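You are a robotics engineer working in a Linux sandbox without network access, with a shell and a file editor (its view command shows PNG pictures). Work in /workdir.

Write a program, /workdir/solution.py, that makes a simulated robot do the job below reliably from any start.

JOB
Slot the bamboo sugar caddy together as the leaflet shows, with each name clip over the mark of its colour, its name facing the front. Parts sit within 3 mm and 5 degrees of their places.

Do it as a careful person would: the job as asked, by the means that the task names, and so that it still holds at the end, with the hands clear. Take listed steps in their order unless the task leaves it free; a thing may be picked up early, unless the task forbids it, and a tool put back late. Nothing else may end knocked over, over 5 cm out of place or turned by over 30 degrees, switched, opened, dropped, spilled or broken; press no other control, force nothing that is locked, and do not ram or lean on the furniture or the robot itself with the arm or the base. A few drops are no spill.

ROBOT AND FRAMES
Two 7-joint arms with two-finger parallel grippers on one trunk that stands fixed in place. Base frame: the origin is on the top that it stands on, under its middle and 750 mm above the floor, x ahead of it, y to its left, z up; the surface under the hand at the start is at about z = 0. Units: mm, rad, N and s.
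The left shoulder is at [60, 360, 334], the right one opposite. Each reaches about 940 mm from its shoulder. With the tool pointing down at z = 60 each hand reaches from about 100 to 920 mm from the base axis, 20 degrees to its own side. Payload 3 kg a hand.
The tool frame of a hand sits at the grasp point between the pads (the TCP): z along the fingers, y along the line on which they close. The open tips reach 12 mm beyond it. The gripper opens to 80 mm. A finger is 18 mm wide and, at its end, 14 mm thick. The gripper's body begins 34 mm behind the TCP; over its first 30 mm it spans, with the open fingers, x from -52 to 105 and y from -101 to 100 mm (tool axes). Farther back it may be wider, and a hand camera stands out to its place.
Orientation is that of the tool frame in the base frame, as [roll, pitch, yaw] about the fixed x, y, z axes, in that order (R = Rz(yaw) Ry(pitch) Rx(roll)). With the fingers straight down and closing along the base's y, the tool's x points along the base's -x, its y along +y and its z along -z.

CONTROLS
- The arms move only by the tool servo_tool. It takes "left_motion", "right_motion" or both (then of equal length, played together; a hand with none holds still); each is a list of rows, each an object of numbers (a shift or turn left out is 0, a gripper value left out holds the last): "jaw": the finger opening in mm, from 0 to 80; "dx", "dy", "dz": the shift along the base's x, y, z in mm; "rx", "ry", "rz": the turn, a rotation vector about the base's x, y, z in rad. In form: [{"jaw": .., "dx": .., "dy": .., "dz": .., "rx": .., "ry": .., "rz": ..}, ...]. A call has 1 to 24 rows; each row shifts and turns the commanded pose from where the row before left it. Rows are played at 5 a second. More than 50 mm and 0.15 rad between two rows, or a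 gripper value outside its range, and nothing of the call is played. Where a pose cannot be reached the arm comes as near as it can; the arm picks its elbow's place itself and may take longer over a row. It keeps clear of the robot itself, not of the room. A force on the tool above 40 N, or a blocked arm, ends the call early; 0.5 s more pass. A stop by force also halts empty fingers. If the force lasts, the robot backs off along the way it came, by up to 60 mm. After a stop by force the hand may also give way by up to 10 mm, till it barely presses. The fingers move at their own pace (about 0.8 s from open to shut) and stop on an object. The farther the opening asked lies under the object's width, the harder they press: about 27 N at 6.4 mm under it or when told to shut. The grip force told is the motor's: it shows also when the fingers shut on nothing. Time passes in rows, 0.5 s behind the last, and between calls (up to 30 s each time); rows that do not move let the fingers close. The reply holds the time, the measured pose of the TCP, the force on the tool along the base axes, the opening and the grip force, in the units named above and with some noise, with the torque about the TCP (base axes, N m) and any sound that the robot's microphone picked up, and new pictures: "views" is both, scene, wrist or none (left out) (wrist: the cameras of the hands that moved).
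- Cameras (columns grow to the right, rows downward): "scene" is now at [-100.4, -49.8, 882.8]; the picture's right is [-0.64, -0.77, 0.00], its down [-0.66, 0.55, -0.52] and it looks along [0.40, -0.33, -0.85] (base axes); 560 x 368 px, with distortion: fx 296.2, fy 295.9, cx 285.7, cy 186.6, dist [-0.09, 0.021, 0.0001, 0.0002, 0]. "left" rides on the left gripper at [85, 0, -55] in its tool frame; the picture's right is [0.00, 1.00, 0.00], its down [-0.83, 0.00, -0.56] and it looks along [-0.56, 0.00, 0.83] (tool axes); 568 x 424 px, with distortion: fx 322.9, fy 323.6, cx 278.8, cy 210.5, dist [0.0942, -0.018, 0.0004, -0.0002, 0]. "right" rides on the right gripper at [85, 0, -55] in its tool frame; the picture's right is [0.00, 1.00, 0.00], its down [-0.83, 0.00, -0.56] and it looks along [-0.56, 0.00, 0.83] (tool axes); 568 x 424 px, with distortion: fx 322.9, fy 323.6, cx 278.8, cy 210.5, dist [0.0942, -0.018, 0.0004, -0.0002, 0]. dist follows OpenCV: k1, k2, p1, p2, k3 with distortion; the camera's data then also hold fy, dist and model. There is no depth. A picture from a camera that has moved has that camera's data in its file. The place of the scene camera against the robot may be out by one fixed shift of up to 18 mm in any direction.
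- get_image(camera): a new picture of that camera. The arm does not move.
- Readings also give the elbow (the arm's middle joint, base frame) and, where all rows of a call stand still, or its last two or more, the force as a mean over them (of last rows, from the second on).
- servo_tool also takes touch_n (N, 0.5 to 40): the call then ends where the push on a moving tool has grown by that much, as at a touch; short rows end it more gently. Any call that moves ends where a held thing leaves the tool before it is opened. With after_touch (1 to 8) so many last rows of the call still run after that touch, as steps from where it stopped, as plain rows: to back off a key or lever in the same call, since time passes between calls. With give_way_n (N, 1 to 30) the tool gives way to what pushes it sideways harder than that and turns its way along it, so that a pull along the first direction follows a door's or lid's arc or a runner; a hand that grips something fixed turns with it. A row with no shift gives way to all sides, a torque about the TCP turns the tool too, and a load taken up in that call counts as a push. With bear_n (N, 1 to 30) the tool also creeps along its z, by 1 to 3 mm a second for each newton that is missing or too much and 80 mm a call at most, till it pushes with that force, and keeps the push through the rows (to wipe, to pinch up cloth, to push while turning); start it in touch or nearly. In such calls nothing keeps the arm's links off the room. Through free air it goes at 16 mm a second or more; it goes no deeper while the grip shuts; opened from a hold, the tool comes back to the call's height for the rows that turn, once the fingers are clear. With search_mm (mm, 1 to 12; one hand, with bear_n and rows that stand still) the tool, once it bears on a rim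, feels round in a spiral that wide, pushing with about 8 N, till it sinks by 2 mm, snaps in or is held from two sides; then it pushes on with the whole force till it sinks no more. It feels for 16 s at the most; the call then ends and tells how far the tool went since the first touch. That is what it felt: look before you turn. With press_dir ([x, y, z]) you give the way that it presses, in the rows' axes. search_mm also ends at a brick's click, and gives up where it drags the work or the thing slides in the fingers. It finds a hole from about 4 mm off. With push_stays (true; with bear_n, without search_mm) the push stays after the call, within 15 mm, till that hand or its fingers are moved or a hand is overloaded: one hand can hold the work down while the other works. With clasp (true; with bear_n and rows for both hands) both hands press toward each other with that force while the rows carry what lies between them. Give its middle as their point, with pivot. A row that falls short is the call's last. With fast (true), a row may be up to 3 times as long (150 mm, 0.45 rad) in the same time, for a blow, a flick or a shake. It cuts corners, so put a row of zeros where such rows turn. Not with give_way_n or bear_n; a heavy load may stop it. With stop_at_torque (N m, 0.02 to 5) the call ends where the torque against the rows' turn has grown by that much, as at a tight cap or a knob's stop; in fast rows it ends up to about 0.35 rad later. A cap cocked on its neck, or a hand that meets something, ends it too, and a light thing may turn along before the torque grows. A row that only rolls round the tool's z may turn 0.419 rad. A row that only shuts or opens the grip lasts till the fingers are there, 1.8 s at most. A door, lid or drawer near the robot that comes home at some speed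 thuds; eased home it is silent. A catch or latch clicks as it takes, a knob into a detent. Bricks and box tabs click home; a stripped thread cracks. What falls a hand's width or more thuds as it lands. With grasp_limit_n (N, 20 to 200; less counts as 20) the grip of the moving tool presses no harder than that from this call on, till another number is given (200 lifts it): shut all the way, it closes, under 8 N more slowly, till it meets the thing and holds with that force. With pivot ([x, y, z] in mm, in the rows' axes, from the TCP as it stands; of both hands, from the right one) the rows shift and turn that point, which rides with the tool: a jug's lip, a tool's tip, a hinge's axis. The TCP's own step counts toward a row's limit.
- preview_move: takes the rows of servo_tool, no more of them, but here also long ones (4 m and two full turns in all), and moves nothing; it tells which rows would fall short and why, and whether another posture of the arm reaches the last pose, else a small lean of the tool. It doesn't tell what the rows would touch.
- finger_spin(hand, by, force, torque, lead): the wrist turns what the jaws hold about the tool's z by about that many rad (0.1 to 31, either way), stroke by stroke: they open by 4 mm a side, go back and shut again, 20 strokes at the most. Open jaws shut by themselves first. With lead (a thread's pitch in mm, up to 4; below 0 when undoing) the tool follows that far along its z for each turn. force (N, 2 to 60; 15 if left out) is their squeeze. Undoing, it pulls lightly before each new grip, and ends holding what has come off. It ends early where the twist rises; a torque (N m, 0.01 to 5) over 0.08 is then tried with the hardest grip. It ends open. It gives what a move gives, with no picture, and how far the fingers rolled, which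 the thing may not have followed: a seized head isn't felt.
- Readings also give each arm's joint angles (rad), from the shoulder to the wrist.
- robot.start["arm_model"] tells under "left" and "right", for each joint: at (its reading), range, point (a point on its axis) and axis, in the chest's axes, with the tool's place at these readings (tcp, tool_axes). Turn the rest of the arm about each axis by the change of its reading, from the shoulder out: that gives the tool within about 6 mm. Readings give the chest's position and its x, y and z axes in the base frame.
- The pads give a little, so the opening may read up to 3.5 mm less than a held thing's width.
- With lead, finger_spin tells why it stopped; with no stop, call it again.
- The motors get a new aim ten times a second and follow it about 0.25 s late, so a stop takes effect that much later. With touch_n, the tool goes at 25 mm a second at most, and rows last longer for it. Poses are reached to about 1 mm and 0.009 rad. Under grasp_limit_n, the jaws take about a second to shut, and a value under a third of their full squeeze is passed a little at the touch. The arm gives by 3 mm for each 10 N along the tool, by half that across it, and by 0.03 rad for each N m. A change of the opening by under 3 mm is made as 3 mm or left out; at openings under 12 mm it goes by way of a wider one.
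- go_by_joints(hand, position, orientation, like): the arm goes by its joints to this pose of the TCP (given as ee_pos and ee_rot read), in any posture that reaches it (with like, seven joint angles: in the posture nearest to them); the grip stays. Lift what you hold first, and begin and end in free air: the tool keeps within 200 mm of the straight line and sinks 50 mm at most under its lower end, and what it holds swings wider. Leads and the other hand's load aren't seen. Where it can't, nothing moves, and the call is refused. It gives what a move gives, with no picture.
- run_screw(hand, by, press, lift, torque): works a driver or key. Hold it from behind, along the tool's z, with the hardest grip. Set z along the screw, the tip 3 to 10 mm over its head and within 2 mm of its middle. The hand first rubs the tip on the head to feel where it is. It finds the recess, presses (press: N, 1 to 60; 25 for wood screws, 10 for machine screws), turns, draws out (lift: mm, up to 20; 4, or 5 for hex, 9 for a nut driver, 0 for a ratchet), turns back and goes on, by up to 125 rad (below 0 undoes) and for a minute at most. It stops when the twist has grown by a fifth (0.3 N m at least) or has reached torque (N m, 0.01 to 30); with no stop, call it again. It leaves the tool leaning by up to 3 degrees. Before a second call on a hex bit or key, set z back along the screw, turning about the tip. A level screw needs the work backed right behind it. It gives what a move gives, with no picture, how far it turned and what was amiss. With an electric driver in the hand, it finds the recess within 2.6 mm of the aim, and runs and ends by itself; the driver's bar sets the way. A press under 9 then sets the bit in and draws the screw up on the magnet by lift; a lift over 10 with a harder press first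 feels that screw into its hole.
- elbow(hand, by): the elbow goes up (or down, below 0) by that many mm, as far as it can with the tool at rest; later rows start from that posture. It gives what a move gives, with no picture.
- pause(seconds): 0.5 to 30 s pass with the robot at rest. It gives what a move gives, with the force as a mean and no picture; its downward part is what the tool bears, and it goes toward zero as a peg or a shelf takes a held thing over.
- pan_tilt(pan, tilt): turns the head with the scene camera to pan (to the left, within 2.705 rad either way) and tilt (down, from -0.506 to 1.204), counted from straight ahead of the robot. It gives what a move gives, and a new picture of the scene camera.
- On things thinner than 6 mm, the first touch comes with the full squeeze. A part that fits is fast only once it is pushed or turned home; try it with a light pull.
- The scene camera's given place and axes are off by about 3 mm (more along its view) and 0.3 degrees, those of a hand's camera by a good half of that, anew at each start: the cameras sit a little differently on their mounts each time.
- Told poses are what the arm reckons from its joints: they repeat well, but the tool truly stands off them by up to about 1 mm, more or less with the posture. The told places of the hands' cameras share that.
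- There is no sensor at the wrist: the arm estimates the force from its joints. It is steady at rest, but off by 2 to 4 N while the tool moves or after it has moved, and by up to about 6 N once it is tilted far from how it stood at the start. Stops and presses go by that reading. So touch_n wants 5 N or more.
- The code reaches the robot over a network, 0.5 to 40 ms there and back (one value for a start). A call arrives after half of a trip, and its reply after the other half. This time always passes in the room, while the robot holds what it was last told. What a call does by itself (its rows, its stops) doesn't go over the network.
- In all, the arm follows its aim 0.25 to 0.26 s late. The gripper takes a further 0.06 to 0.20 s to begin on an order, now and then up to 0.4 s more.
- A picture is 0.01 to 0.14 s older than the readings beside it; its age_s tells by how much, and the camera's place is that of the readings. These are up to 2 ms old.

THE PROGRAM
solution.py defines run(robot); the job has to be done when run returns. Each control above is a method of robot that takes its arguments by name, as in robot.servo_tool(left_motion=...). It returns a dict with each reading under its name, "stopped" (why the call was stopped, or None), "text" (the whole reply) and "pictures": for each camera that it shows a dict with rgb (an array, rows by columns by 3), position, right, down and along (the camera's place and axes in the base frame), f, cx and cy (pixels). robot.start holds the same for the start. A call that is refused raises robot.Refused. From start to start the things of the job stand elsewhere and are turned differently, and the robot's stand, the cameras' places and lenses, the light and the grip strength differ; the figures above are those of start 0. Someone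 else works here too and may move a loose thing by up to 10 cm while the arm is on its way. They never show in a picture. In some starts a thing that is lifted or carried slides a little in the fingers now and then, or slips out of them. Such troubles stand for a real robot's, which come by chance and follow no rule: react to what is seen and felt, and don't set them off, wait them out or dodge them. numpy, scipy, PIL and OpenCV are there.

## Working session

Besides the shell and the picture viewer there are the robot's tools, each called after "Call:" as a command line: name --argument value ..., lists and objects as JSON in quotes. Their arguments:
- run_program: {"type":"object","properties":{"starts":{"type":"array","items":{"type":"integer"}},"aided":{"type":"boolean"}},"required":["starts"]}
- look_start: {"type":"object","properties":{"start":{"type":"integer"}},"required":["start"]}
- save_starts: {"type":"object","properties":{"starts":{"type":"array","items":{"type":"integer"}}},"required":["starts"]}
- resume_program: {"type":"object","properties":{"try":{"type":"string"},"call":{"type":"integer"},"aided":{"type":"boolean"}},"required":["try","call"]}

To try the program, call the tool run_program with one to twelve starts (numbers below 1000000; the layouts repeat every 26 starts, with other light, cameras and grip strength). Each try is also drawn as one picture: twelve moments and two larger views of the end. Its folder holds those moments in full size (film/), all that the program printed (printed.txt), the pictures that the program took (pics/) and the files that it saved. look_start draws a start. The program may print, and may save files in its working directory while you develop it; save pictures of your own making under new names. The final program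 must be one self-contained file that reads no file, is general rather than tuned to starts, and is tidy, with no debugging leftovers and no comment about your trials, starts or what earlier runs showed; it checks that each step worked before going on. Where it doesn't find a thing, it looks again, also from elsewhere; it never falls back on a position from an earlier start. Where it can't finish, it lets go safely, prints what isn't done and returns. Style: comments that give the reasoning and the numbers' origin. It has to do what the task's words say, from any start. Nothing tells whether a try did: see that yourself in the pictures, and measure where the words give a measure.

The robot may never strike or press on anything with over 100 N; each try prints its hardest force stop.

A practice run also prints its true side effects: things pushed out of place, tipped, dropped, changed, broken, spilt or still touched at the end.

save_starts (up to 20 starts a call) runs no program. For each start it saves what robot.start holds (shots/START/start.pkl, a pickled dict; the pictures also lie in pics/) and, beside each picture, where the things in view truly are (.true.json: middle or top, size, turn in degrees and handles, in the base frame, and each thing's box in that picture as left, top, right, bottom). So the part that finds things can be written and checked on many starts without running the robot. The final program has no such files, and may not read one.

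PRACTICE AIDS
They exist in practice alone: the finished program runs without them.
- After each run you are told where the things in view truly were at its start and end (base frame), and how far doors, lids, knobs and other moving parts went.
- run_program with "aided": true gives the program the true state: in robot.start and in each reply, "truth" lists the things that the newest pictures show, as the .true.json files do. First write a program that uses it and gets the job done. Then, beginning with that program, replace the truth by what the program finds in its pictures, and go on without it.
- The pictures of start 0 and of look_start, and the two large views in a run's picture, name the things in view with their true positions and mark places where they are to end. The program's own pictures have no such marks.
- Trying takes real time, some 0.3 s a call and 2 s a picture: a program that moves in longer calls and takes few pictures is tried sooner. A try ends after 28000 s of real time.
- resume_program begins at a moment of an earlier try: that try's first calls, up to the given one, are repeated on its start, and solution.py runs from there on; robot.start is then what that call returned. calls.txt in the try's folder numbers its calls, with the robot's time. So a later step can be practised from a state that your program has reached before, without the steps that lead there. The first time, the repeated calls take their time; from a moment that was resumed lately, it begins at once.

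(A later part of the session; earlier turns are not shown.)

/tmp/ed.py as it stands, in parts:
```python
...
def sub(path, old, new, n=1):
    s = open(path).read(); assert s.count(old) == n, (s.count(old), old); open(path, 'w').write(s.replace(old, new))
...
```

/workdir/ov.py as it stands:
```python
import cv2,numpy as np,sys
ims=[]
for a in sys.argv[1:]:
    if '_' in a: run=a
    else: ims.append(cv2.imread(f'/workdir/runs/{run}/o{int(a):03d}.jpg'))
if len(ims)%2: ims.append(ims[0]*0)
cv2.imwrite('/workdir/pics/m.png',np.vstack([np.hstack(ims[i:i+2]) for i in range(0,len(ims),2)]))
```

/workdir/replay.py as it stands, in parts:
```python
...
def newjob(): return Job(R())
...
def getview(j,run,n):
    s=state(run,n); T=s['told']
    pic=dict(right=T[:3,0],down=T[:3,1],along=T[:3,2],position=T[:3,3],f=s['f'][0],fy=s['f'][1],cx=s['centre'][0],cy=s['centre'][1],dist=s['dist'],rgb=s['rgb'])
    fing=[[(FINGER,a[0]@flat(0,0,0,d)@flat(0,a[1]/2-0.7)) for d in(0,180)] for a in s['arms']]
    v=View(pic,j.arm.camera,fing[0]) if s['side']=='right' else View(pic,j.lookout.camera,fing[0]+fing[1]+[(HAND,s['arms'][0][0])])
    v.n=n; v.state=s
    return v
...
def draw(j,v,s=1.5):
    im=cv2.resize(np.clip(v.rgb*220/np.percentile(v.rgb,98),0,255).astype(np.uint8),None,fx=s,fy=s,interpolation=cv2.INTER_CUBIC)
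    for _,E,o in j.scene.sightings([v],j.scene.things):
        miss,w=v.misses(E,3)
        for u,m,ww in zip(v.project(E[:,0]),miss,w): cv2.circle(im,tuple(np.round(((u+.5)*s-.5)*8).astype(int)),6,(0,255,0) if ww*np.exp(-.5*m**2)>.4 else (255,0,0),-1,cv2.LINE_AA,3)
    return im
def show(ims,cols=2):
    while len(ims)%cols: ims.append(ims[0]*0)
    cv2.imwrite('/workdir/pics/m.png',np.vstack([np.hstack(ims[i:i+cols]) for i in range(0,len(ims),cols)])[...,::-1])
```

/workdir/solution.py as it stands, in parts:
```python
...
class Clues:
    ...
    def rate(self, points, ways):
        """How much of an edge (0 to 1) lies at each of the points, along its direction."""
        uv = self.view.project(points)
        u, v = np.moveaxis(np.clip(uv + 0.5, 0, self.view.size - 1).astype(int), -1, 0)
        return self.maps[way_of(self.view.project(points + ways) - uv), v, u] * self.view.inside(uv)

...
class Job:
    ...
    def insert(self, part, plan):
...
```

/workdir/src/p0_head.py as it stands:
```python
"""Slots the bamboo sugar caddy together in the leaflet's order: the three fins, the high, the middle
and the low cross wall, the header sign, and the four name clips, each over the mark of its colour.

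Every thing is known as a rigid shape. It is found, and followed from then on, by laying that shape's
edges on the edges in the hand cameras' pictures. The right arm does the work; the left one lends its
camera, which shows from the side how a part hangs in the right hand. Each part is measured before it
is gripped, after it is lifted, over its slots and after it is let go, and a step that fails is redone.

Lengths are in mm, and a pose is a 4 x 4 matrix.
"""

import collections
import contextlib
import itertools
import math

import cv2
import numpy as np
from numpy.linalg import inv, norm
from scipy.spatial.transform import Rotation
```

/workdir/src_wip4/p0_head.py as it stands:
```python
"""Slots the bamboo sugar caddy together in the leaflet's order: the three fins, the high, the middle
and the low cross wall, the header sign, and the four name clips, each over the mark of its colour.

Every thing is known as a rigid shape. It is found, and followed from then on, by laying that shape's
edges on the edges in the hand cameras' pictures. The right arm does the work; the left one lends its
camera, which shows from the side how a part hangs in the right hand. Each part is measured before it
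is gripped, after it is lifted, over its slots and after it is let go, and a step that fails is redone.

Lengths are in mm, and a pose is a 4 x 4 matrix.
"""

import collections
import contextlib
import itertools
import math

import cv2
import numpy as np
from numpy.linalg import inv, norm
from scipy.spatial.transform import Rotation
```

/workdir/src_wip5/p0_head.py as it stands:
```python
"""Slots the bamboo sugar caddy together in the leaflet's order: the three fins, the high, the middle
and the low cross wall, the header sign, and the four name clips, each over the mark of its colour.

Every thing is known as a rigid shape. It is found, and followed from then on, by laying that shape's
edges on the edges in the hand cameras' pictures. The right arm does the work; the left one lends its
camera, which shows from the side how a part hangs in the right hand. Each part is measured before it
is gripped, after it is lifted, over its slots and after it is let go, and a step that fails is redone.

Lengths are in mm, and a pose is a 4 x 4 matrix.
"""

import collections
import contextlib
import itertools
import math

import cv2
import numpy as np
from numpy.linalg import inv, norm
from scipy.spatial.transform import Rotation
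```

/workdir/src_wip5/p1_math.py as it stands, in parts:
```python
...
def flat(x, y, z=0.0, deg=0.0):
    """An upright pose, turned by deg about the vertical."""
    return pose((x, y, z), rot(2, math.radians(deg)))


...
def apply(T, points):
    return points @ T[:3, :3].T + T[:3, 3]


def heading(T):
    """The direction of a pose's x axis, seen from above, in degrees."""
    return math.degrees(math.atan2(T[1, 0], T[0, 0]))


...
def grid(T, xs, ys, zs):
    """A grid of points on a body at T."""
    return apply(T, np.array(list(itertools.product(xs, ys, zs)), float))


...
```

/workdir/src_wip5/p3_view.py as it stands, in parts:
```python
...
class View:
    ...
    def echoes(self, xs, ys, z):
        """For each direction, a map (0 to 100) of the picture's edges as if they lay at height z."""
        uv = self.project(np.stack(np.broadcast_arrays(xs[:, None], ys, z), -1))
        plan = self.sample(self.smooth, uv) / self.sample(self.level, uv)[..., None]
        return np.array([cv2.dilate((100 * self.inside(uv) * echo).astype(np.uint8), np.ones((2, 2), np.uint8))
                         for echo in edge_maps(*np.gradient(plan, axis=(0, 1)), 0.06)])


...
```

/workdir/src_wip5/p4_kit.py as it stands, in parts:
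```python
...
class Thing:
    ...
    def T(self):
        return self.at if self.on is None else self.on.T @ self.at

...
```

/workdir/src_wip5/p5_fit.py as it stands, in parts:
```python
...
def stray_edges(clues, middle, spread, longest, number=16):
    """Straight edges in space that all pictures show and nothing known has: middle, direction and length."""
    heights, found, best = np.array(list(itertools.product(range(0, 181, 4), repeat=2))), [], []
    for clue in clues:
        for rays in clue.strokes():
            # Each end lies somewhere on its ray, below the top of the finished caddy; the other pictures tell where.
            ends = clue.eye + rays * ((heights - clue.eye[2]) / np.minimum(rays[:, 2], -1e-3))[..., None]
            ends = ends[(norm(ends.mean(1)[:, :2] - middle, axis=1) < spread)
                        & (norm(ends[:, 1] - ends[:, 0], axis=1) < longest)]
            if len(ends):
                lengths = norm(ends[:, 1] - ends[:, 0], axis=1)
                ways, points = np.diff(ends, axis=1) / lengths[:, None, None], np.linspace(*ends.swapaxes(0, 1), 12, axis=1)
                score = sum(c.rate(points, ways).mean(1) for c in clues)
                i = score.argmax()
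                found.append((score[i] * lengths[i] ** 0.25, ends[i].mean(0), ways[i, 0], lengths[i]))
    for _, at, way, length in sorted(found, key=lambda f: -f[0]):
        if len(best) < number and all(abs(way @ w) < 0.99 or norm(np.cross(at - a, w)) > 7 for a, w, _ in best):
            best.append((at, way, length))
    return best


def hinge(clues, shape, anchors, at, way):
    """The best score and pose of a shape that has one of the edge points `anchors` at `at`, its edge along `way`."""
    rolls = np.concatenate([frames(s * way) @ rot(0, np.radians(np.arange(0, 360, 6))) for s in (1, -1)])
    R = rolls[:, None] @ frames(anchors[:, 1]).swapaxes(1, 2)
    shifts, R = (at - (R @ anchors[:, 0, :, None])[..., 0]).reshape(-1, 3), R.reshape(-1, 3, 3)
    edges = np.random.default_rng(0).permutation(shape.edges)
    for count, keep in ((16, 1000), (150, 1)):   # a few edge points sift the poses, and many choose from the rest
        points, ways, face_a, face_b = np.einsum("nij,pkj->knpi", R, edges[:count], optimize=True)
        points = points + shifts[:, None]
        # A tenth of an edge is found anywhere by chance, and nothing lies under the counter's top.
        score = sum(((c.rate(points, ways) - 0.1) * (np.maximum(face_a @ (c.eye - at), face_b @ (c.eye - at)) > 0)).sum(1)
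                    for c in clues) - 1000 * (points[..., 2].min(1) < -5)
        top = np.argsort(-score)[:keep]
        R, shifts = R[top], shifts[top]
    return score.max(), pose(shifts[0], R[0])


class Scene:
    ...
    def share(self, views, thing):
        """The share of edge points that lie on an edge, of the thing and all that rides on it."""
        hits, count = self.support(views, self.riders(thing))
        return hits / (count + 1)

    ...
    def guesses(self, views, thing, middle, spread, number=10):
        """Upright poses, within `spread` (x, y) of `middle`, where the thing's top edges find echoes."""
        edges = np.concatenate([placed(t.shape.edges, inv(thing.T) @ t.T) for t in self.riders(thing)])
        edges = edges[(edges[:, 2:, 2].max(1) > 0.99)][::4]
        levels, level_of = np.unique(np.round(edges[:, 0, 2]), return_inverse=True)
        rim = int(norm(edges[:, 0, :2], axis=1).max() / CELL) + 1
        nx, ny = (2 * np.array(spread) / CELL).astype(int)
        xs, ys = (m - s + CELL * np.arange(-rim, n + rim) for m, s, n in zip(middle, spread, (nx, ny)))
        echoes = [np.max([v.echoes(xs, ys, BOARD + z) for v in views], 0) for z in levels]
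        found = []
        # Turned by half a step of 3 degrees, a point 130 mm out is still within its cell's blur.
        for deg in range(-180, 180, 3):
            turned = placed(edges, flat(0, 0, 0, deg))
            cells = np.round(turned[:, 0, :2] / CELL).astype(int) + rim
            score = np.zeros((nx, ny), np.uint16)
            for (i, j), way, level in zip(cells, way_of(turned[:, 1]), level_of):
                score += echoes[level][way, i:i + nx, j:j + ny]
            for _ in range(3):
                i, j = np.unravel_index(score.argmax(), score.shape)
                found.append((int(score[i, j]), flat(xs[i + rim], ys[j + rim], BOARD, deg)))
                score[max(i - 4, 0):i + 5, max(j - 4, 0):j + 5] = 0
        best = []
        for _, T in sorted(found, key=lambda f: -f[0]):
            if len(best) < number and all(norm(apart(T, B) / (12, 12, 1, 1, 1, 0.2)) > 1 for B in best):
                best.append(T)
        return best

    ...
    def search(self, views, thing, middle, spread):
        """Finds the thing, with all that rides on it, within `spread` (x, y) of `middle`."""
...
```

```bash
cd /workdir && cat /tmp/ed.py; cat build.py; python3 - <<'EOF'
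import sys; sys.path.insert(0,'/tmp')
from ed import *
sub('src/p5_fit.py','''                lengths = norm(ends[:, 1] - ends[:, 0], axis=1)
                ways, points = np.diff(ends, axis=1) / lengths[:, None, None], np.linspace(*ends.swapaxes(0, 1), 12, axis=1)
''','''                lengths, points = norm(ends[:, 1] - ends[:, 0], axis=1), np.linspace(*ends.swapaxes(0, 1), 12, axis=1)
                ways = np.diff(ends, axis=1) / lengths[:, None, None]
''')
sub('src/p5_fit.py','''        # A tenth of an edge is found anywhere by chance, and nothing lies under the counter's top.
        score = sum(((c.rate(points, ways) - 0.1) * (np.maximum(face_a @ (c.eye - at), face_b @ (c.eye - at)) > 0)).sum(1)
                    for c in clues) - 1000 * (points[..., 2].min(1) < -5)
''','''        score = -1000.0 * (points[..., 2].min(1) < -5)   # nothing lies under the counter's top
        for clue in clues:
            facing = np.maximum(face_a @ (clue.eye - at), face_b @ (clue.eye - at)) > 0
            score += ((clue.rate(points, ways) - 0.1) * facing).sum(1)   # a tenth of an edge is found by chance
''')
sub('src/p0_head.py','''is gripped, after it is lifted, over its slots and after it is let go, and a step that fails is redone.
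''','''is gripped, after it is lifted, over its slots and after it is let go, and a step that fails is redone.
A part that slips out of the fingers is looked for and picked up as it lies; if that grip does not suit
its seat, the left hand holds it while the right one takes it anew.
''')
EOF
python3 build.py && awk 'length>120' solution.py; wc -l solution.py; tail -5 solution.py; python3 -c "import solution"; grep -n "devhook\|open(\|imwrite\|truth" solution.py
```

```text
import re
def sub(path, old, new, n=1):
    s = open(path).read(); assert s.count(old) == n, (s.count(old), old); open(path, 'w').write(s.replace(old, new))
def between(path, a, b, new):
    s = open(path).read(); i = s.index(a); k = s.index(b, i) if b else len(s); open(path, 'w').write(s[:i] + new + s[k:])
import glob,sys
parts=[open(f).read().strip('\n') for f in sorted(glob.glob('/workdir/src/p*.py'))]
src='\n\n\n'.join(parts)+'\n'
if len(sys.argv)>1 and sys.argv[1]=='dev': src+='\n\n'+open('/workdir/devhook.py').read()
open('/workdir/solution.py','w').write(src)
1835 solution.py
        print(f"The job is broken off: {reason}")
        job.let_go()
        job.arm.move(raised(job.arm.aim, 50))
    undone = [part.name for part in job.parts if job.off(part) >= TOLERANCE]
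    print(f"Not in place: {', '.join(undone)}." if undone else "All parts were seen in their places.")
```

```bash
cd /workdir && cat devhook.py | head -120; ls runs | tail -12; cat ev.sh lg.sh
```

```text
# ---- development logging
import time, pickle, functools, sys, re, traceback
np.set_printoptions(precision=1, suppress=True, linewidth=200)
_J = [None]; _N = [0]; _LOG = open('log.txt', 'w')
def L(*a):
    print(re.sub(r'(?<=\S) +', ' ', ' '.join(map(str, a))).replace('[ ', '[').replace('-0. ', '0. '), file=_LOG); _LOG.flush()
def d6(A, B):
    v = apart(A, B); return np.r_[v[:3], np.degrees(v[3:])]
def _in(*names):
    f = sys._getframe()
    while f:
        if f.f_code.co_name in names: return True
        f = f.f_back
def _wrap(cls, name, after, before=None):
    f = getattr(cls, name)
    @functools.wraps(f)
    def g(self, *a, **k):
        t0 = time.process_time(); b = before(self, *a, **k) if before else None
        r = f(self, *a, **k); after(self, r, b, time.process_time() - t0, *a, **k); return r
    setattr(cls, name, g)
class _R:
    def __init__(s, r): s._r = r; s.n = 0; s.t = 0; s.truth = []; s.F = s.M = None
    def __getattr__(s, n):
        f = getattr(s._r, n)
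        if n in ('start', 'Refused'): return f
        def g(**k):
            s.n += 1
            try: r = f(**k)
            except s._r.Refused as e:
                L('   REFUSED', n, e); raise
            s.t = r.get('t', s.t)
            if 'right_contact_force' in r: s.F = np.array(r['right_contact_force']); s.M = r['right_moment']; s.FL = r['left_contact_force']
            if r.get('truth'): s.truth = r['truth']
            snd = [l for l in r.get('text', '').split('\n') if 'sound' in l.lower() or 'heard' in l.lower()]
            if snd: L('   SOUND', snd, 'call', s.n)
            if r.get('stopped'): L('   STOP', 'touch' if 'as much as' in r['stopped'] else r['stopped'][:110], 'call', s.n)
            return r
        return g
def _overlay(v, name):
    sc = _J[0].scene; s = 1.5
    im = cv2.resize(np.clip(v.rgb * 220 / np.percentile(v.rgb, 98), 0, 255).astype(np.uint8), None, fx=s, fy=s, interpolation=cv2.INTER_CUBIC)
    if sc.things:
        for _, E, o in sc.sightings([v], sc.things):
            miss, w = v.misses(E, 3)
            for u, m, ww in zip(v.project(E[:, 0]), miss, w):
                cv2.circle(im, tuple(np.round(((u + .5) * s - .5) * 8).astype(int)), 6, (0, 255, 0) if ww * np.exp(-.5 * m ** 2) > .4 else (255, 0, 0), -1, cv2.LINE_AA, 3)
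    cv2.imwrite(f'{name}.jpg', im[..., ::-1])
def _truth(t):
    c = apply(t.T, (t.shape.points.min(0) + t.shape.points.max(0)) / 2)
    m = [x for x in _J[0].robot.truth if x['name'].split()[-1] in t.name.split() and (t.name.split()[-1] not in ('wall', 'holder') or x['name'] == t.name)]
    if not m: return ''
    x = min(m, key=lambda x: norm(x['centre'] - c))
    return f"T {(x['centre'] - c) @ t.T[:3, :3]} tilt {x['tilt']}/{math.degrees(math.asin(t.T[2, 0])):.1f}"
def _key(t):
    j = _J[0]; al = [j.base, j.wall_holder, j.fin_holder, j.rail, j.arm.hand] + j.parts + [j.lookout.hand]
    return None if t is None else next(i for i, o in enumerate(al) if o is t)
def _view(self, v, b, dt, *a):
    _N[0] += 1; v.n = _N[0]; j = _J[0]
    v.state = dict(rgb=v.rgb.astype(np.uint8), told=v.told, f=v.f, centre=v.centre, dist=v.dist, side=self.side, call=j.robot.n, rear=j.rear,
                   arms=[(x.hand.T, x.width, x.camera.at, x.aim, x.q) for x in (j.arm, j.lookout)], seats=[p.seats for p in j.parts], 
                   things=[(_key(t), _key(t.on), t.at) for t in j.scene.things], truth=j.robot.truth)
    pickle.dump(v.state, open(f'v{v.n:03d}.pkl', 'wb'))
    L(f' view {v.n} {self.side} call {j.robot.n} t {j.robot.t}')
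_wrap(Arm, 'view', _view)
def _move(s, r, b, dt, *Ts, **k):
    T = Ts[-1]
    if s.side == 'right' or _in('pass_on'): L('  move', s.side[0], T[:3, 3], k.get('touch_n', ''), 'err', s.hand.T[:3, 3] - T[:3, 3], np.degrees(apart(T, s.hand.T)[3:]), 'F', *((s.robot.F, s.robot.M) if s.side == 'right' else (s.robot.FL,)), 'w', s.width)
_wrap(Arm, 'move', _move)
_wrap(Arm, 'swing', lambda s, r, b, dt, q, *a: L('  swing', s.side, s.hand.T[:3, 3], np.round(q, 2).tolist(), 'dq', round(np.abs(q - s.q).max(), 2), 'w', s.width))
_wrap(Arm, 'grip', lambda s, r, b, dt, w: L('  grip', s.side[0], w, s.width, 'F', s.robot.F))
def _fit(s, r, b, dt, views, free, *a, things=None):
    if _in('search', 'track', 'settle'): return
    for t, at in zip(free, b):
        if t.shape is None:
            h, c = s.support(views, things or s.things)
            L('   fit', t.name, apart(np.eye(4), t.at) * (1, 1, 1, 1e3, 1e3, 1e3), f'{h / max(c, 1):.2f} of {c}'); continue
        sup = ' '.join(f'{h / max(c, 1):.2f}of{c}' for h, c in (s.support([v], s.riders(t)) for v in (views if len(views) < 3 else views[:1])))
        L('   fit', t.name, d6(at, t.at), sup, *((f'agr {s.agreement(views, t):.2f}', t.T[:3, 3], round(heading(t.T), 1)) if t.on is None else ()), _truth(t))
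    for v in views: _overlay(v, f'o{v.n:03d}')
_wrap(Scene, 'fit', _fit, lambda s, views, free, *a, **k: [t.at for t in free])
def _snap(s, r, b, dt, views, t, *a):
    if not _in('search', 'track', 'settle') and norm(d6(b, t.at)) > 0.05: L('   snap', t.name, d6(b, t.at))
_wrap(Scene, 'snap', _snap, lambda s, views, t, *a, **k: t.at)
_wrap(Scene, 'search', lambda s, r, b, dt, views, t, *a: L('   search', t.name, t.T[:3, 3], round(heading(t.T), 1), round(s.share(views, t), 2), f'{dt:.1f}s'))
def _track(s, r, b, dt, views, t, *a, **k):
    L('   track', t.name, d6(b, t.at), f'{r:.2f}', [round(float(s.share([v], t)), 2) for v in views], _truth(t), f'off {min(norm(apply(t.at, t.rim) - apply(st, t.rim), axis=1).max() for st in t.seats):.1f}' if t.on is _J[0].base else '')
    for v in views: _overlay(v, f'o{v.n:03d}')
_wrap(Scene, 'track', _track, lambda s, views, t, *a, **k: t.at)
for _n in ('shunt', 'rearrange', 'let_go', 'seek', 'inspect', 'refind', 'put_back', 'hunt', 'fetch', 'make_room', 'regrip', 'pass_on'): _wrap(Job, _n, lambda *a, **k: None, (lambda n: lambda s, *a: L('== ' + n, *[x for x in a if isinstance(x, float)]))(_n))
_wrap(Job, 'plan', lambda s, p, b, dt, part, *a: L('== plan none', part.name) if p.grip is None else L('== plan', part.name, f'cost {p.cost:.1f} fuss {p.grip.fuss:.1f} short {p.short}', p.grip.at[:3, 3], 'lean', round(math.degrees(math.asin(p.grip.at[2, 0]))), f'w {p.grip.width} {dt:.1f}s'))
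def _hunt(s, r, b, dt, views, t, *a):
    L('   HUNT', t.name, f'{s.share(views, t):.2f}', apply(t.T, t.bounds.mean(0)), f'tilt {math.degrees(math.acos(np.clip(t.T[2, 2], -1, 1))):.0f}', _truth(t), f'{dt:.0f}s')
    for v in views: _overlay(v, f'o{v.n:03d}')
_wrap(Scene, 'hunt', _hunt)
_wrap(Job, 'plan_fetch', lambda s, r, b, dt, p: L('== plan_fetch', *((r.grip.width, round(r.cost), round(r.opening), r.grip.at[:3, 3], r.grip.at[:3, 2], 'roll', round(math.degrees(r.roll))) if r.grip else ['none']), f'{dt:.0f}s'))
_wrap(Job, 'plan_meeting', lambda s, r, b, dt, *a: L('== plan_meeting', r[1].at[:3, 3], r[1].at[:3, 2], f'{dt:.0f}s'))
_wrap(Job, 'read_marks', lambda s, r, b, dt: L('   clips', [(round(heading(c.at)), int(c.seats[0][1, 3])) for c in s.clips]))
_wrap(Job, 'patch', lambda s, r, b, dt, *a: L('   patch', np.median(r, 0), round(float(np.subtract(*np.percentile(r.min(1) / r.max(1), (92, 25)))), 2)))
_wrap(Job, 'enter', lambda s, r, b, dt, *a: L('  ENTER', r))
_wrap(Job, '__init__', lambda s, r, b, dt, robot: _J.__setitem__(0, s))
_wrap(Trouble, '__init__', lambda s, r, b, dt, *a: L('  TROUBLE', *a))
def _restore(j, s):
    al = [j.base, j.wall_holder, j.fin_holder, j.rail, j.arm.hand] + j.parts + [j.lookout.hand]; j.scene.things = []
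    for k, on, at in s['things']:
        t = al[k]; t.on = None if on is None else al[on]; t.at = at; j.scene.things.append(t)
    for x, (T, w, cam, aim, q) in zip((j.arm, j.lookout), s['arms']): x.hand.at, x.width, x.camera.at, x.aim, x.q = T, w, cam, aim, q
    for p, seats in zip(j.parts, s['seats']): p.seats = seats
    j.rear = s['rear']
_run = run
def run(robot):
    try: _run(_R(robot))
    finally:
        j = _J[0]; print('calls', j.robot.n, 't', j.robot.t, 'cpu', round(time.process_time()))
031_start27
031_start30
031_start31
031_start32
031_start35
032_start32
032_start36
032_start37
032_start38
032_start39
032_start40
032_start41
#!/bin/bash
r=$1; shift
for s in "$@"; do echo "##### $s"; grep -E "DROP|HUNT|TROUBLE|== (plan_fetch [0-9]|make_room|regrip|pass_on|put_back|let_go)|STOP [^t]" runs/${r}_start$s/log.txt | sed -E 's/ +/ /g; s/cross wall/w/; s/TROUBLE/T/' | awk '{ if ($2=="plan_fetch") {pf=$0; next} ; if (pf!="") {print pf; pf=""}; print }' | cut -c1-110 | head -${N:-30}; done
#!/bin/bash
sed -n "/$2/,/${3:-ZZZ}/p" runs/$1/log.txt | cut -c1-${4:-170}
```

```bash
cd /workdir && grep -nE "search|TROUBLE|fit " runs/032_start40/log.txt | head -50 | cut -c1-170; grep -l "disagree" runs/*/log.txt
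```

```text
9:   search caddy base [380. -516.6 7.9] 0.6 0.69 7.8s
10:   search wall holder [406.8 -226.4 7.8] 0.5 0.76 10.0s
11:   search fin holder [366.7 -289.1 7.5] -89.5 0.29 7.6s
12:   search clip rail [545. -535.1 9.1] -89.4 0.71 5.6s
16:   fit clip rail [0.5 -0.2 -0.7 0. 0. -0.2] 0.73of555 agr 0.68 [543.8 -535.6 8.4] -89.6 T [-0.6 0.2 -0.4] tilt 0/0.0
28:   fit caddy base [-0.4 0.4 -0.3 0. 0. 0. ] 0.71of612 agr 0.70 [378.6 -517.3 8.6] 0.5 T [0.4 0.2 -0.1] tilt 0/0.0
29:   fit caddy base [-0.2 -0.1 -0.1 0. 0. 0.2] 0.61of343 agr 0.67 [379.1 -517. 7.9] 0.7 T [-0.1 0. 0.6] tilt 0/0.0
30:   fit wall holder [-1.3 -0.3 0. 0. 0. 0.1] 0.84of726 agr 0.77 [405.6 -226.8 8. ] 0.7 T [-0.6 -0.2 0. ] tilt 0/0.0
31:   fit fin holder [0.3 -0.5 0. 0. 0. 0. ] 0.26of604 agr 0.25 [366.3 -289.4 8. ] -89.4 T [497.8 20.8 0. ] tilt 0/-0.0
32:   fit clip rail [-0.2 -0.1 0.1 0. 0. 0.2] 0.83of75 agr 0.60 [544.3 -535.1 8.1] -89.3 T [-0.1 -0.3 -0.1] tilt 0/0.0
33:   fit camera [-0.9 0. 0. 2.4 1.6 -2.5] 0.64 of 10307
34:  TROUBLE the pictures disagree about the fin holder
43:   search caddy base [380.1 -516.6 7.5] 0.5 0.72 8.1s
44:   search wall holder [406.6 -225.6 6.9] 0.5 0.66 9.1s
45:   search fin holder [439. -287.5 6.9] 90.5 0.29 7.3s
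46:   search clip rail [545. -534.9 9.1] -89.4 0.67 4.2s
50:   fit clip rail [-0.3 -0.1 -0.4 0. 0. -0.1] 0.72of595 agr 0.70 [543.9 -535.6 8.7] -89.5 T [-0.6 0.1 -0.7] tilt 0/0.0
62:   fit caddy base [0.4 0.4 0. 0. 0. 0. ] 0.71of611 agr 0.70 [378.5 -517.2 8.5] 0.5 T [0.5 0.2 0. ] tilt 0/0.0
63:   fit caddy base [-0.1 -0.1 -0.1 0. 0. 0.2] 0.00of0 agr 0.71 [379.2 -517.1 7.9] 0.7 T [-0.2 0.1 0.6] tilt 0/0.0
64:   fit wall holder [-1. -0.8 0. 0. 0. 0.2] 0.82of735 agr 0.75 [405.6 -226.4 8. ] 0.7 T [-0.6 -0.6 0. ] tilt 0/0.0
65:   fit fin holder [-0.6 0.9 0. 0. 0. 0.1] 0.27of438 agr 0.21 [438.1 -288.1 8. ] 90.6 T [-498.4 51.2 0. ] tilt 0/0.0
66:   fit clip rail [-0.1 0. 0.1 0. 0. 0.2] 0.00of0 agr 0.56 [544.4 -535.1 8.1] -89.3 T [-0.1 -0.4 -0.1] tilt 0/0.0
67:   fit camera [-0.9 -0.5 -0.1 1.2 1.6 -2.8] 0.63 of 10300
68:  TROUBLE the pictures disagree about the fin holder
77:   search caddy base [380.1 -516.7 7.9] 0.5 0.67 6.5s
78:   search wall holder [406.9 -226.4 7.6] 0.6 0.79 7.4s
79:   search fin holder [392.5 -787. 8. ] 0.5 0.7 6.4s
80:   search clip rail [545.3 -535.5 9. ] -89.4 0.67 3.8s
84:   fit clip rail [0.2 0.5 0.5 0. 0. -0.1] 0.70of595 agr 0.69 [543.8 -535.8 8.5] -89.5 T [-0.7 0.2 -0.5] tilt 0/0.0
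96:   fit caddy base [0.4 -0.5 0.7 0. 0. 0. ] 0.71of614 agr 0.70 [378.5 -517.2 8.5] 0.5 T [0.5 0.2 0. ] tilt 0/0.0
97:   fit caddy base [-0.2 -0.1 0. 0. 0. 0.2] 0.56of412 agr 0.65 [379.1 -517.1 8. ] 0.7 T [-0.1 0.1 0.5] tilt 0/0.0
98:   fit wall holder [-1.4 -0.2 0. 0. 0. 0.1] 0.87of750 agr 0.77 [405.5 -226.6 8. ] 0.7 T [-0.5 -0.3 0. ] tilt 0/0.0
99:   fit fin holder [-0.2 -0.2 -0.1 0. 0. 0.2] 0.00of0 agr 0.73 [392.3 -787.2 7.9] 0.7 T [-0.3 0.2 0.1] tilt 0/0.0
100:   fit clip rail [-0.4 -0.1 0.2 0. 0. 0.1] 0.61of118 agr 0.57 [544.4 -535.2 8.2] -89.3 T [-0.2 -0.4 -0.2] tilt 0/0.0
101:   fit camera [-0.8 -0.2 -0.1 1.9 1.3 -2.9] 0.73 of 10166
105:   fit fin holder [-0.2 0.1 0.5 0. 0. 0. ] 0.81of633 agr 0.80 [392.1 -787.1 8.4] 0.7 T [-0.1 0.1 -0.4] tilt 0/0.0
108:   fit fin holder [-0.1 0. 0. 0. 0. -0.1] 0.82of423 agr 0.72 [391.9 -787.1 8.4] 0.7 T [0.1 0.1 -0.4] tilt 0/-0.0
109:   fit fin 1 [0. -0.1 0. -0.1 0. 0. ] 0.89of106 T [-0.2 0.2 0.1] tilt 0/-0.0
114:   fit fin 1 [0. 0. 0. 0. 0. -0.3] 0.83of43 T [-0.2 0.1 0.1] tilt 0/0.0
120:   fit caddy base [-0.2 0.2 0.4 0. 0. -0.1] 0.71of547 agr 0.68 [378.9 -516.8 8.4] 0.6 T [0.1 -0.2 0.1] tilt 0/0.0
121:   fit fin 1 [0. 0.4 0. 0. 0. -0.1] 0.82of43 T [0.6 0.1 -0.2] tilt 0/-0.1
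124:   fit camera [0.7 0. -1.6 -2.8 4.3 1. ] 0.53 of 599
129:   fit caddy base [2. -0.4 -0.7 0. 0. -0.3] 0.72of258 agr 0.70 [379.9 -516.2 7.7] 0.6 T [-0.9 -0.7 0.8] tilt 0/0.0
130:   fit fin 1 [0. -0.3 0. 0. 0. 0.1] 0.85of43 T [-0.8 -0.2 0. ] tilt 0/-0.2
133:   fit camera [1.5 -0.1 -1.7 0.4 2.8 2.6] 0.46 of 417
141:   fit camera [1.9 -0.3 -1.9 -0.1 2.2 2.6] 0.44 of 397
148:   fit caddy base [0. -0.1 0.1 0. 0. 0. ] 0.73of276 agr 0.69 [379.9 -516.3 7.9] 0.6 T [-0.9 -0.6 0.6] tilt 0/0.0
150:   fit camera [2.2 -0.4 -2.3 -1. 2. 2.2] 0.50 of 444
156:   fit fin holder [-0.1 -0.1 -0.3 0. 0. 0. ] 0.79of457 agr 0.77 [391.8 -787.3 8.1] 0.7 T [0.2 0.2 -0.1] tilt 0/-0.0
159:   fit fin holder [0.2 0.2 0.1 0. 0. 0. ] 0.84of379 agr 0.78 [392. -787. 8.3] 0.7 T [0. 0. -0.3] tilt 0/-0.0
runs/032_start40/log.txt
```

```bash
cd /workdir && ls *.py; sed -n 1,40p t_fetch2.py
```

```text
build.py
devhook.py
drops.py
drops2.py
explib.py
faults.py
kin.py
margins.py
mont.py
ov.py
replay.py
shapefit.py
shapefit2.py
solution.py
t1.py
t_agr.py
t_c.py
t_clip.py
t_d.py
t_dbg.py
t_drops.py
t_fetch.py
t_fetch2.py
t_hunt.py
t_hunt2.py
t_meet.py
t_own.py
t_plan.py
t_plan2.py
t_reach.py
t_s2.py
t_search.py
t_survey.py
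t_track.py
t_watch.py
t_why.py
t_why2.py
tab.py
vis.py
# plans the fetch for the last state of a run's hunt (re-hunts from the logged pose)
from replay import *
import re
for run, which in [a.split(':') for a in sys.argv[1:]]:
    lines = open(f'runs/{run}/log.txt').read().split('\n')
    idx = [i for i, l in enumerate(lines) if 'HUNT' in l][int(which)]
    ns = [int(m[1]) for l in lines[:idx] if (m := re.match(r' view (\d+)', l))][-4:]
    j = newjob(); views = [restore(j, run, n) for n in ns]
    name = re.match(r' *HUNT (.*?) [01]\.\d\d', lines[idx])[1]
    part = next(p for p in j.parts if p.name == name)
    cache = f'/tmp/pose_{run}_{which}.pkl'
    part.grip = j.plan(part).grip
    part.hand_over(None)
    try: part.at = pickle.load(open(cache, 'rb'))
    except OSError:
        mid = np.array(re.search(r'\[(.*?)\]', lines[idx])[1].split(), float)[:2]
        j.scene.hunt(views, part, mid, 130); pickle.dump(part.at, open(cache, 'wb'))
    part.fallen = apply(part.T, part.bounds.mean(0))[:2]
    t = time.time(); r = j.plan_fetch(part)
    print(run, lines[idx][:60], '| now', apply(part.T, part.bounds.mean(0)).round(), 'base-rel', apply(inv(j.base.T) @ part.T, part.bounds.mean(0)).round())
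    print('    ', *((r.grip.width, round(r.cost, 1), round(r.opening), r.grip.at[:3, 3], r.grip.at[:3, 2], round(r.roll, 2)) if r.grip else ['none']), f'{time.time() - t:.0f}s', flush=True)
```

```bash
cd /workdir && cat replay.py; python3 ov.py 032_start40 1 2 3 4
```

```text
import sys,time,json,glob,pickle,os
exec(''.join(open(f).read() for f in sorted(glob.glob('/workdir/src/p*.py'))))
_h=open('/workdir/devhook.py').read(); exec(_h[_h.index('def _restore'):_h.index('_run = run')])
np.set_printoptions(precision=2,suppress=True,linewidth=170)
class R: start=pickle.load(open('/workdir/shots/0/start.pkl','rb'))
def newjob(): return Job(R())
def state(run,n): return pickle.load(open(f'/workdir/runs/{run}/v{n:03d}.pkl','rb'))
def getview(j,run,n):
    s=state(run,n); T=s['told']
    pic=dict(right=T[:3,0],down=T[:3,1],along=T[:3,2],position=T[:3,3],f=s['f'][0],fy=s['f'][1],cx=s['centre'][0],cy=s['centre'][1],dist=s['dist'],rgb=s['rgb'])
    fing=[[(FINGER,a[0]@flat(0,0,0,d)@flat(0,a[1]/2-0.7)) for d in(0,180)] for a in s['arms']]
    v=View(pic,j.arm.camera,fing[0]) if s['side']=='right' else View(pic,j.lookout.camera,fing[0]+fing[1]+[(HAND,s['arms'][0][0])])
    v.n=n; v.state=s
    return v
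def restore(j,run,n):
    _restore(j,state(run,n)); return getview(j,run,n)
def d6(A,B):
    v=apart(A,B); return np.r_[v[:3],np.degrees(v[3:])]
def draw(j,v,s=1.5):
    im=cv2.resize(np.clip(v.rgb*220/np.percentile(v.rgb,98),0,255).astype(np.uint8),None,fx=s,fy=s,interpolation=cv2.INTER_CUBIC)
    for _,E,o in j.scene.sightings([v],j.scene.things):
        miss,w=v.misses(E,3)
        for u,m,ww in zip(v.project(E[:,0]),miss,w): cv2.circle(im,tuple(np.round(((u+.5)*s-.5)*8).astype(int)),6,(0,255,0) if ww*np.exp(-.5*m**2)>.4 else (255,0,0),-1,cv2.LINE_AA,3)
    return im
def show(ims,cols=2):
    while len(ims)%cols: ims.append(ims[0]*0)
    cv2.imwrite('/workdir/pics/m.png',np.vstack([np.hstack(ims[i:i+cols]) for i in range(0,len(ims),cols)])[...,::-1])
```

View /workdir/pics/m.png

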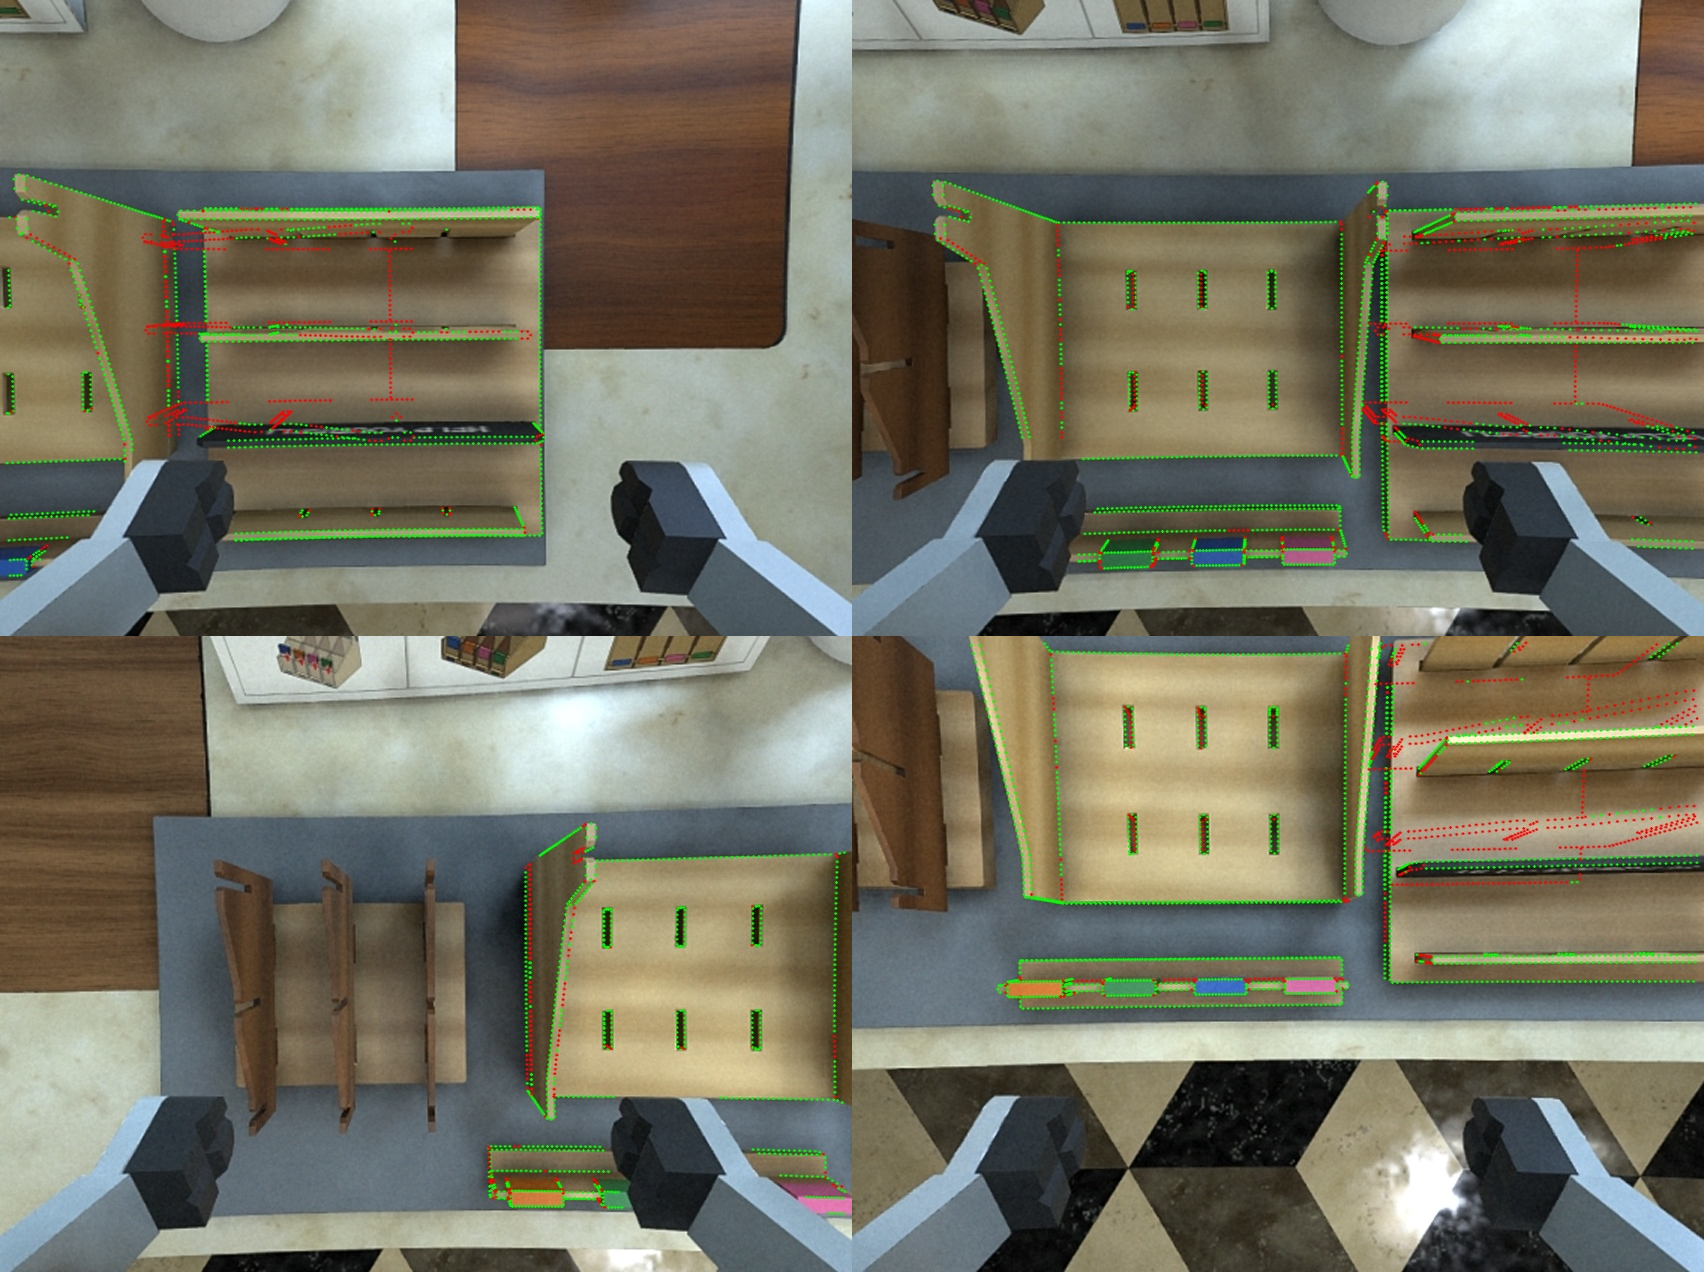

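```bash
cd /workdir && python3 - <<'EOF'
import sys; sys.path.insert(0,'/tmp')
from ed import *
sub('src/p5_fit.py','''        found = []
        # Turned by half a step''','''        # The strong edges of a stand that is known would crowd out faint ones, and no two stand in one place.
        spots = grid(np.eye(4), xs[rim:rim + nx], ys[rim:rim + ny], [0]).reshape(nx, ny, 3)
        free, found = np.ones((nx, ny), bool), []
        for other in self.things:
            if other.on is None and other is not thing:
                free &= np.any(np.abs(apply(inv(other.T), spots)[..., :2]) > other.shape.bounds[1, :2], -1)
        # Turned by half a step''')
sub('src/p5_fit.py','''                score += echoes[level][way, i:i + nx, j:j + ny]
''','''                score += echoes[level][way, i:i + nx, j:j + ny]
            score *= free
''')
EOF
cat > t_s3.py <<'EOF'
from replay import *
for a in sys.argv[1:]:
    run, n0 = a.split(':'); n0=int(n0)
    j = newjob(); views = [getview(j, run, n) for n in range(n0, n0+4)]
    j.scene.things=[]; out=[]
    for stand in (j.base, j.wall_holder, j.fin_holder, j.rail):
        j.scene.things += [stand] + [p for p in j.parts if p.on is stand]
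        j.scene.search(views, stand, (380, -460), (250, 500))
        out.append(f'{stand.name[:4]} {stand.T[:2,3].round()} {heading(stand.T):.0f} {j.scene.share(views, stand):.2f}')
    print(a, ' | '.join(out), flush=True)
EOF
python3 t_s3.py 032_start40:1 032_start40:7 032_start40:13
```

```text
032_start40:1 cadd [ 380. -517.] 1 0.69 | wall [ 407. -226.] 1 0.76 | fin  [ 393. -787.] 1 0.71 | clip [ 545. -535.] -89 0.71
032_start40:7 cadd [ 380. -517.] 1 0.72 | wall [ 407. -226.] 1 0.66 | fin  [11. 12.] 1 0.08 | clip [ 545. -535.] 91 0.67
032_start40:13 cadd [ 380. -517.] 1 0.67 | wall [ 407. -226.] 1 0.80 | fin  [ 393. -787.] 0 0.70 | clip [ 545. -536.] 91 0.67
```

```bash
cd /workdir && cat > t_s4.py <<'EOF'
from replay import *
run,n0='032_start40',7
j = newjob(); views = [getview(j, run, n) for n in range(n0, n0+4)]
j.scene.things=[]
for stand in (j.base, j.wall_holder):
    j.scene.things += [stand] + [p for p in j.parts if p.on is stand]
    j.scene.search(views, stand, (380, -460), (250, 500))
stand=j.fin_holder
j.scene.things += [stand] + [p for p in j.parts if p.on is stand]
for T in j.scene.guesses(views, stand, (380,-460),(250,500), 25): print(T[:2,3], round(heading(T)))
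stand.at=flat(392.5,-787,8,0.5)
print([round(j.scene.share([v],stand),2) for v in views])
show([draw(j,v) for v in views])
EOF
python3 t_s4.py
```

```text
[ 544. -285.] 87
[ 544. -285.] -93
[ 544. -303.] -96
[ 544. -318.] 96
[ 553. -471.] 0
[ 544. -306.] 84
[ 625. -525.] 171
[ 550. -459.] -180
[ 613. -480.] 87
[ 544. -237.] 87
[ 544. -297.] 96
[ 544. -270.] 84
[ 544. -297.] -84
[ 544. -324.] -93
[ 559. -285.] -90
[ 610. -135.] 111
[ 619. -492.] -72
[ 625. -489.] 102
[ 532. -429.] -87
[ 484. -432.] -87
[ 577. -420.] -69
[ 553. -504.] 3
[ 553. -531.] 0
[ 544. -333.] 111
[ 613. -513.] -165
[0.0, np.float64(0.75), np.float64(0.71), np.float64(0.61)]
```

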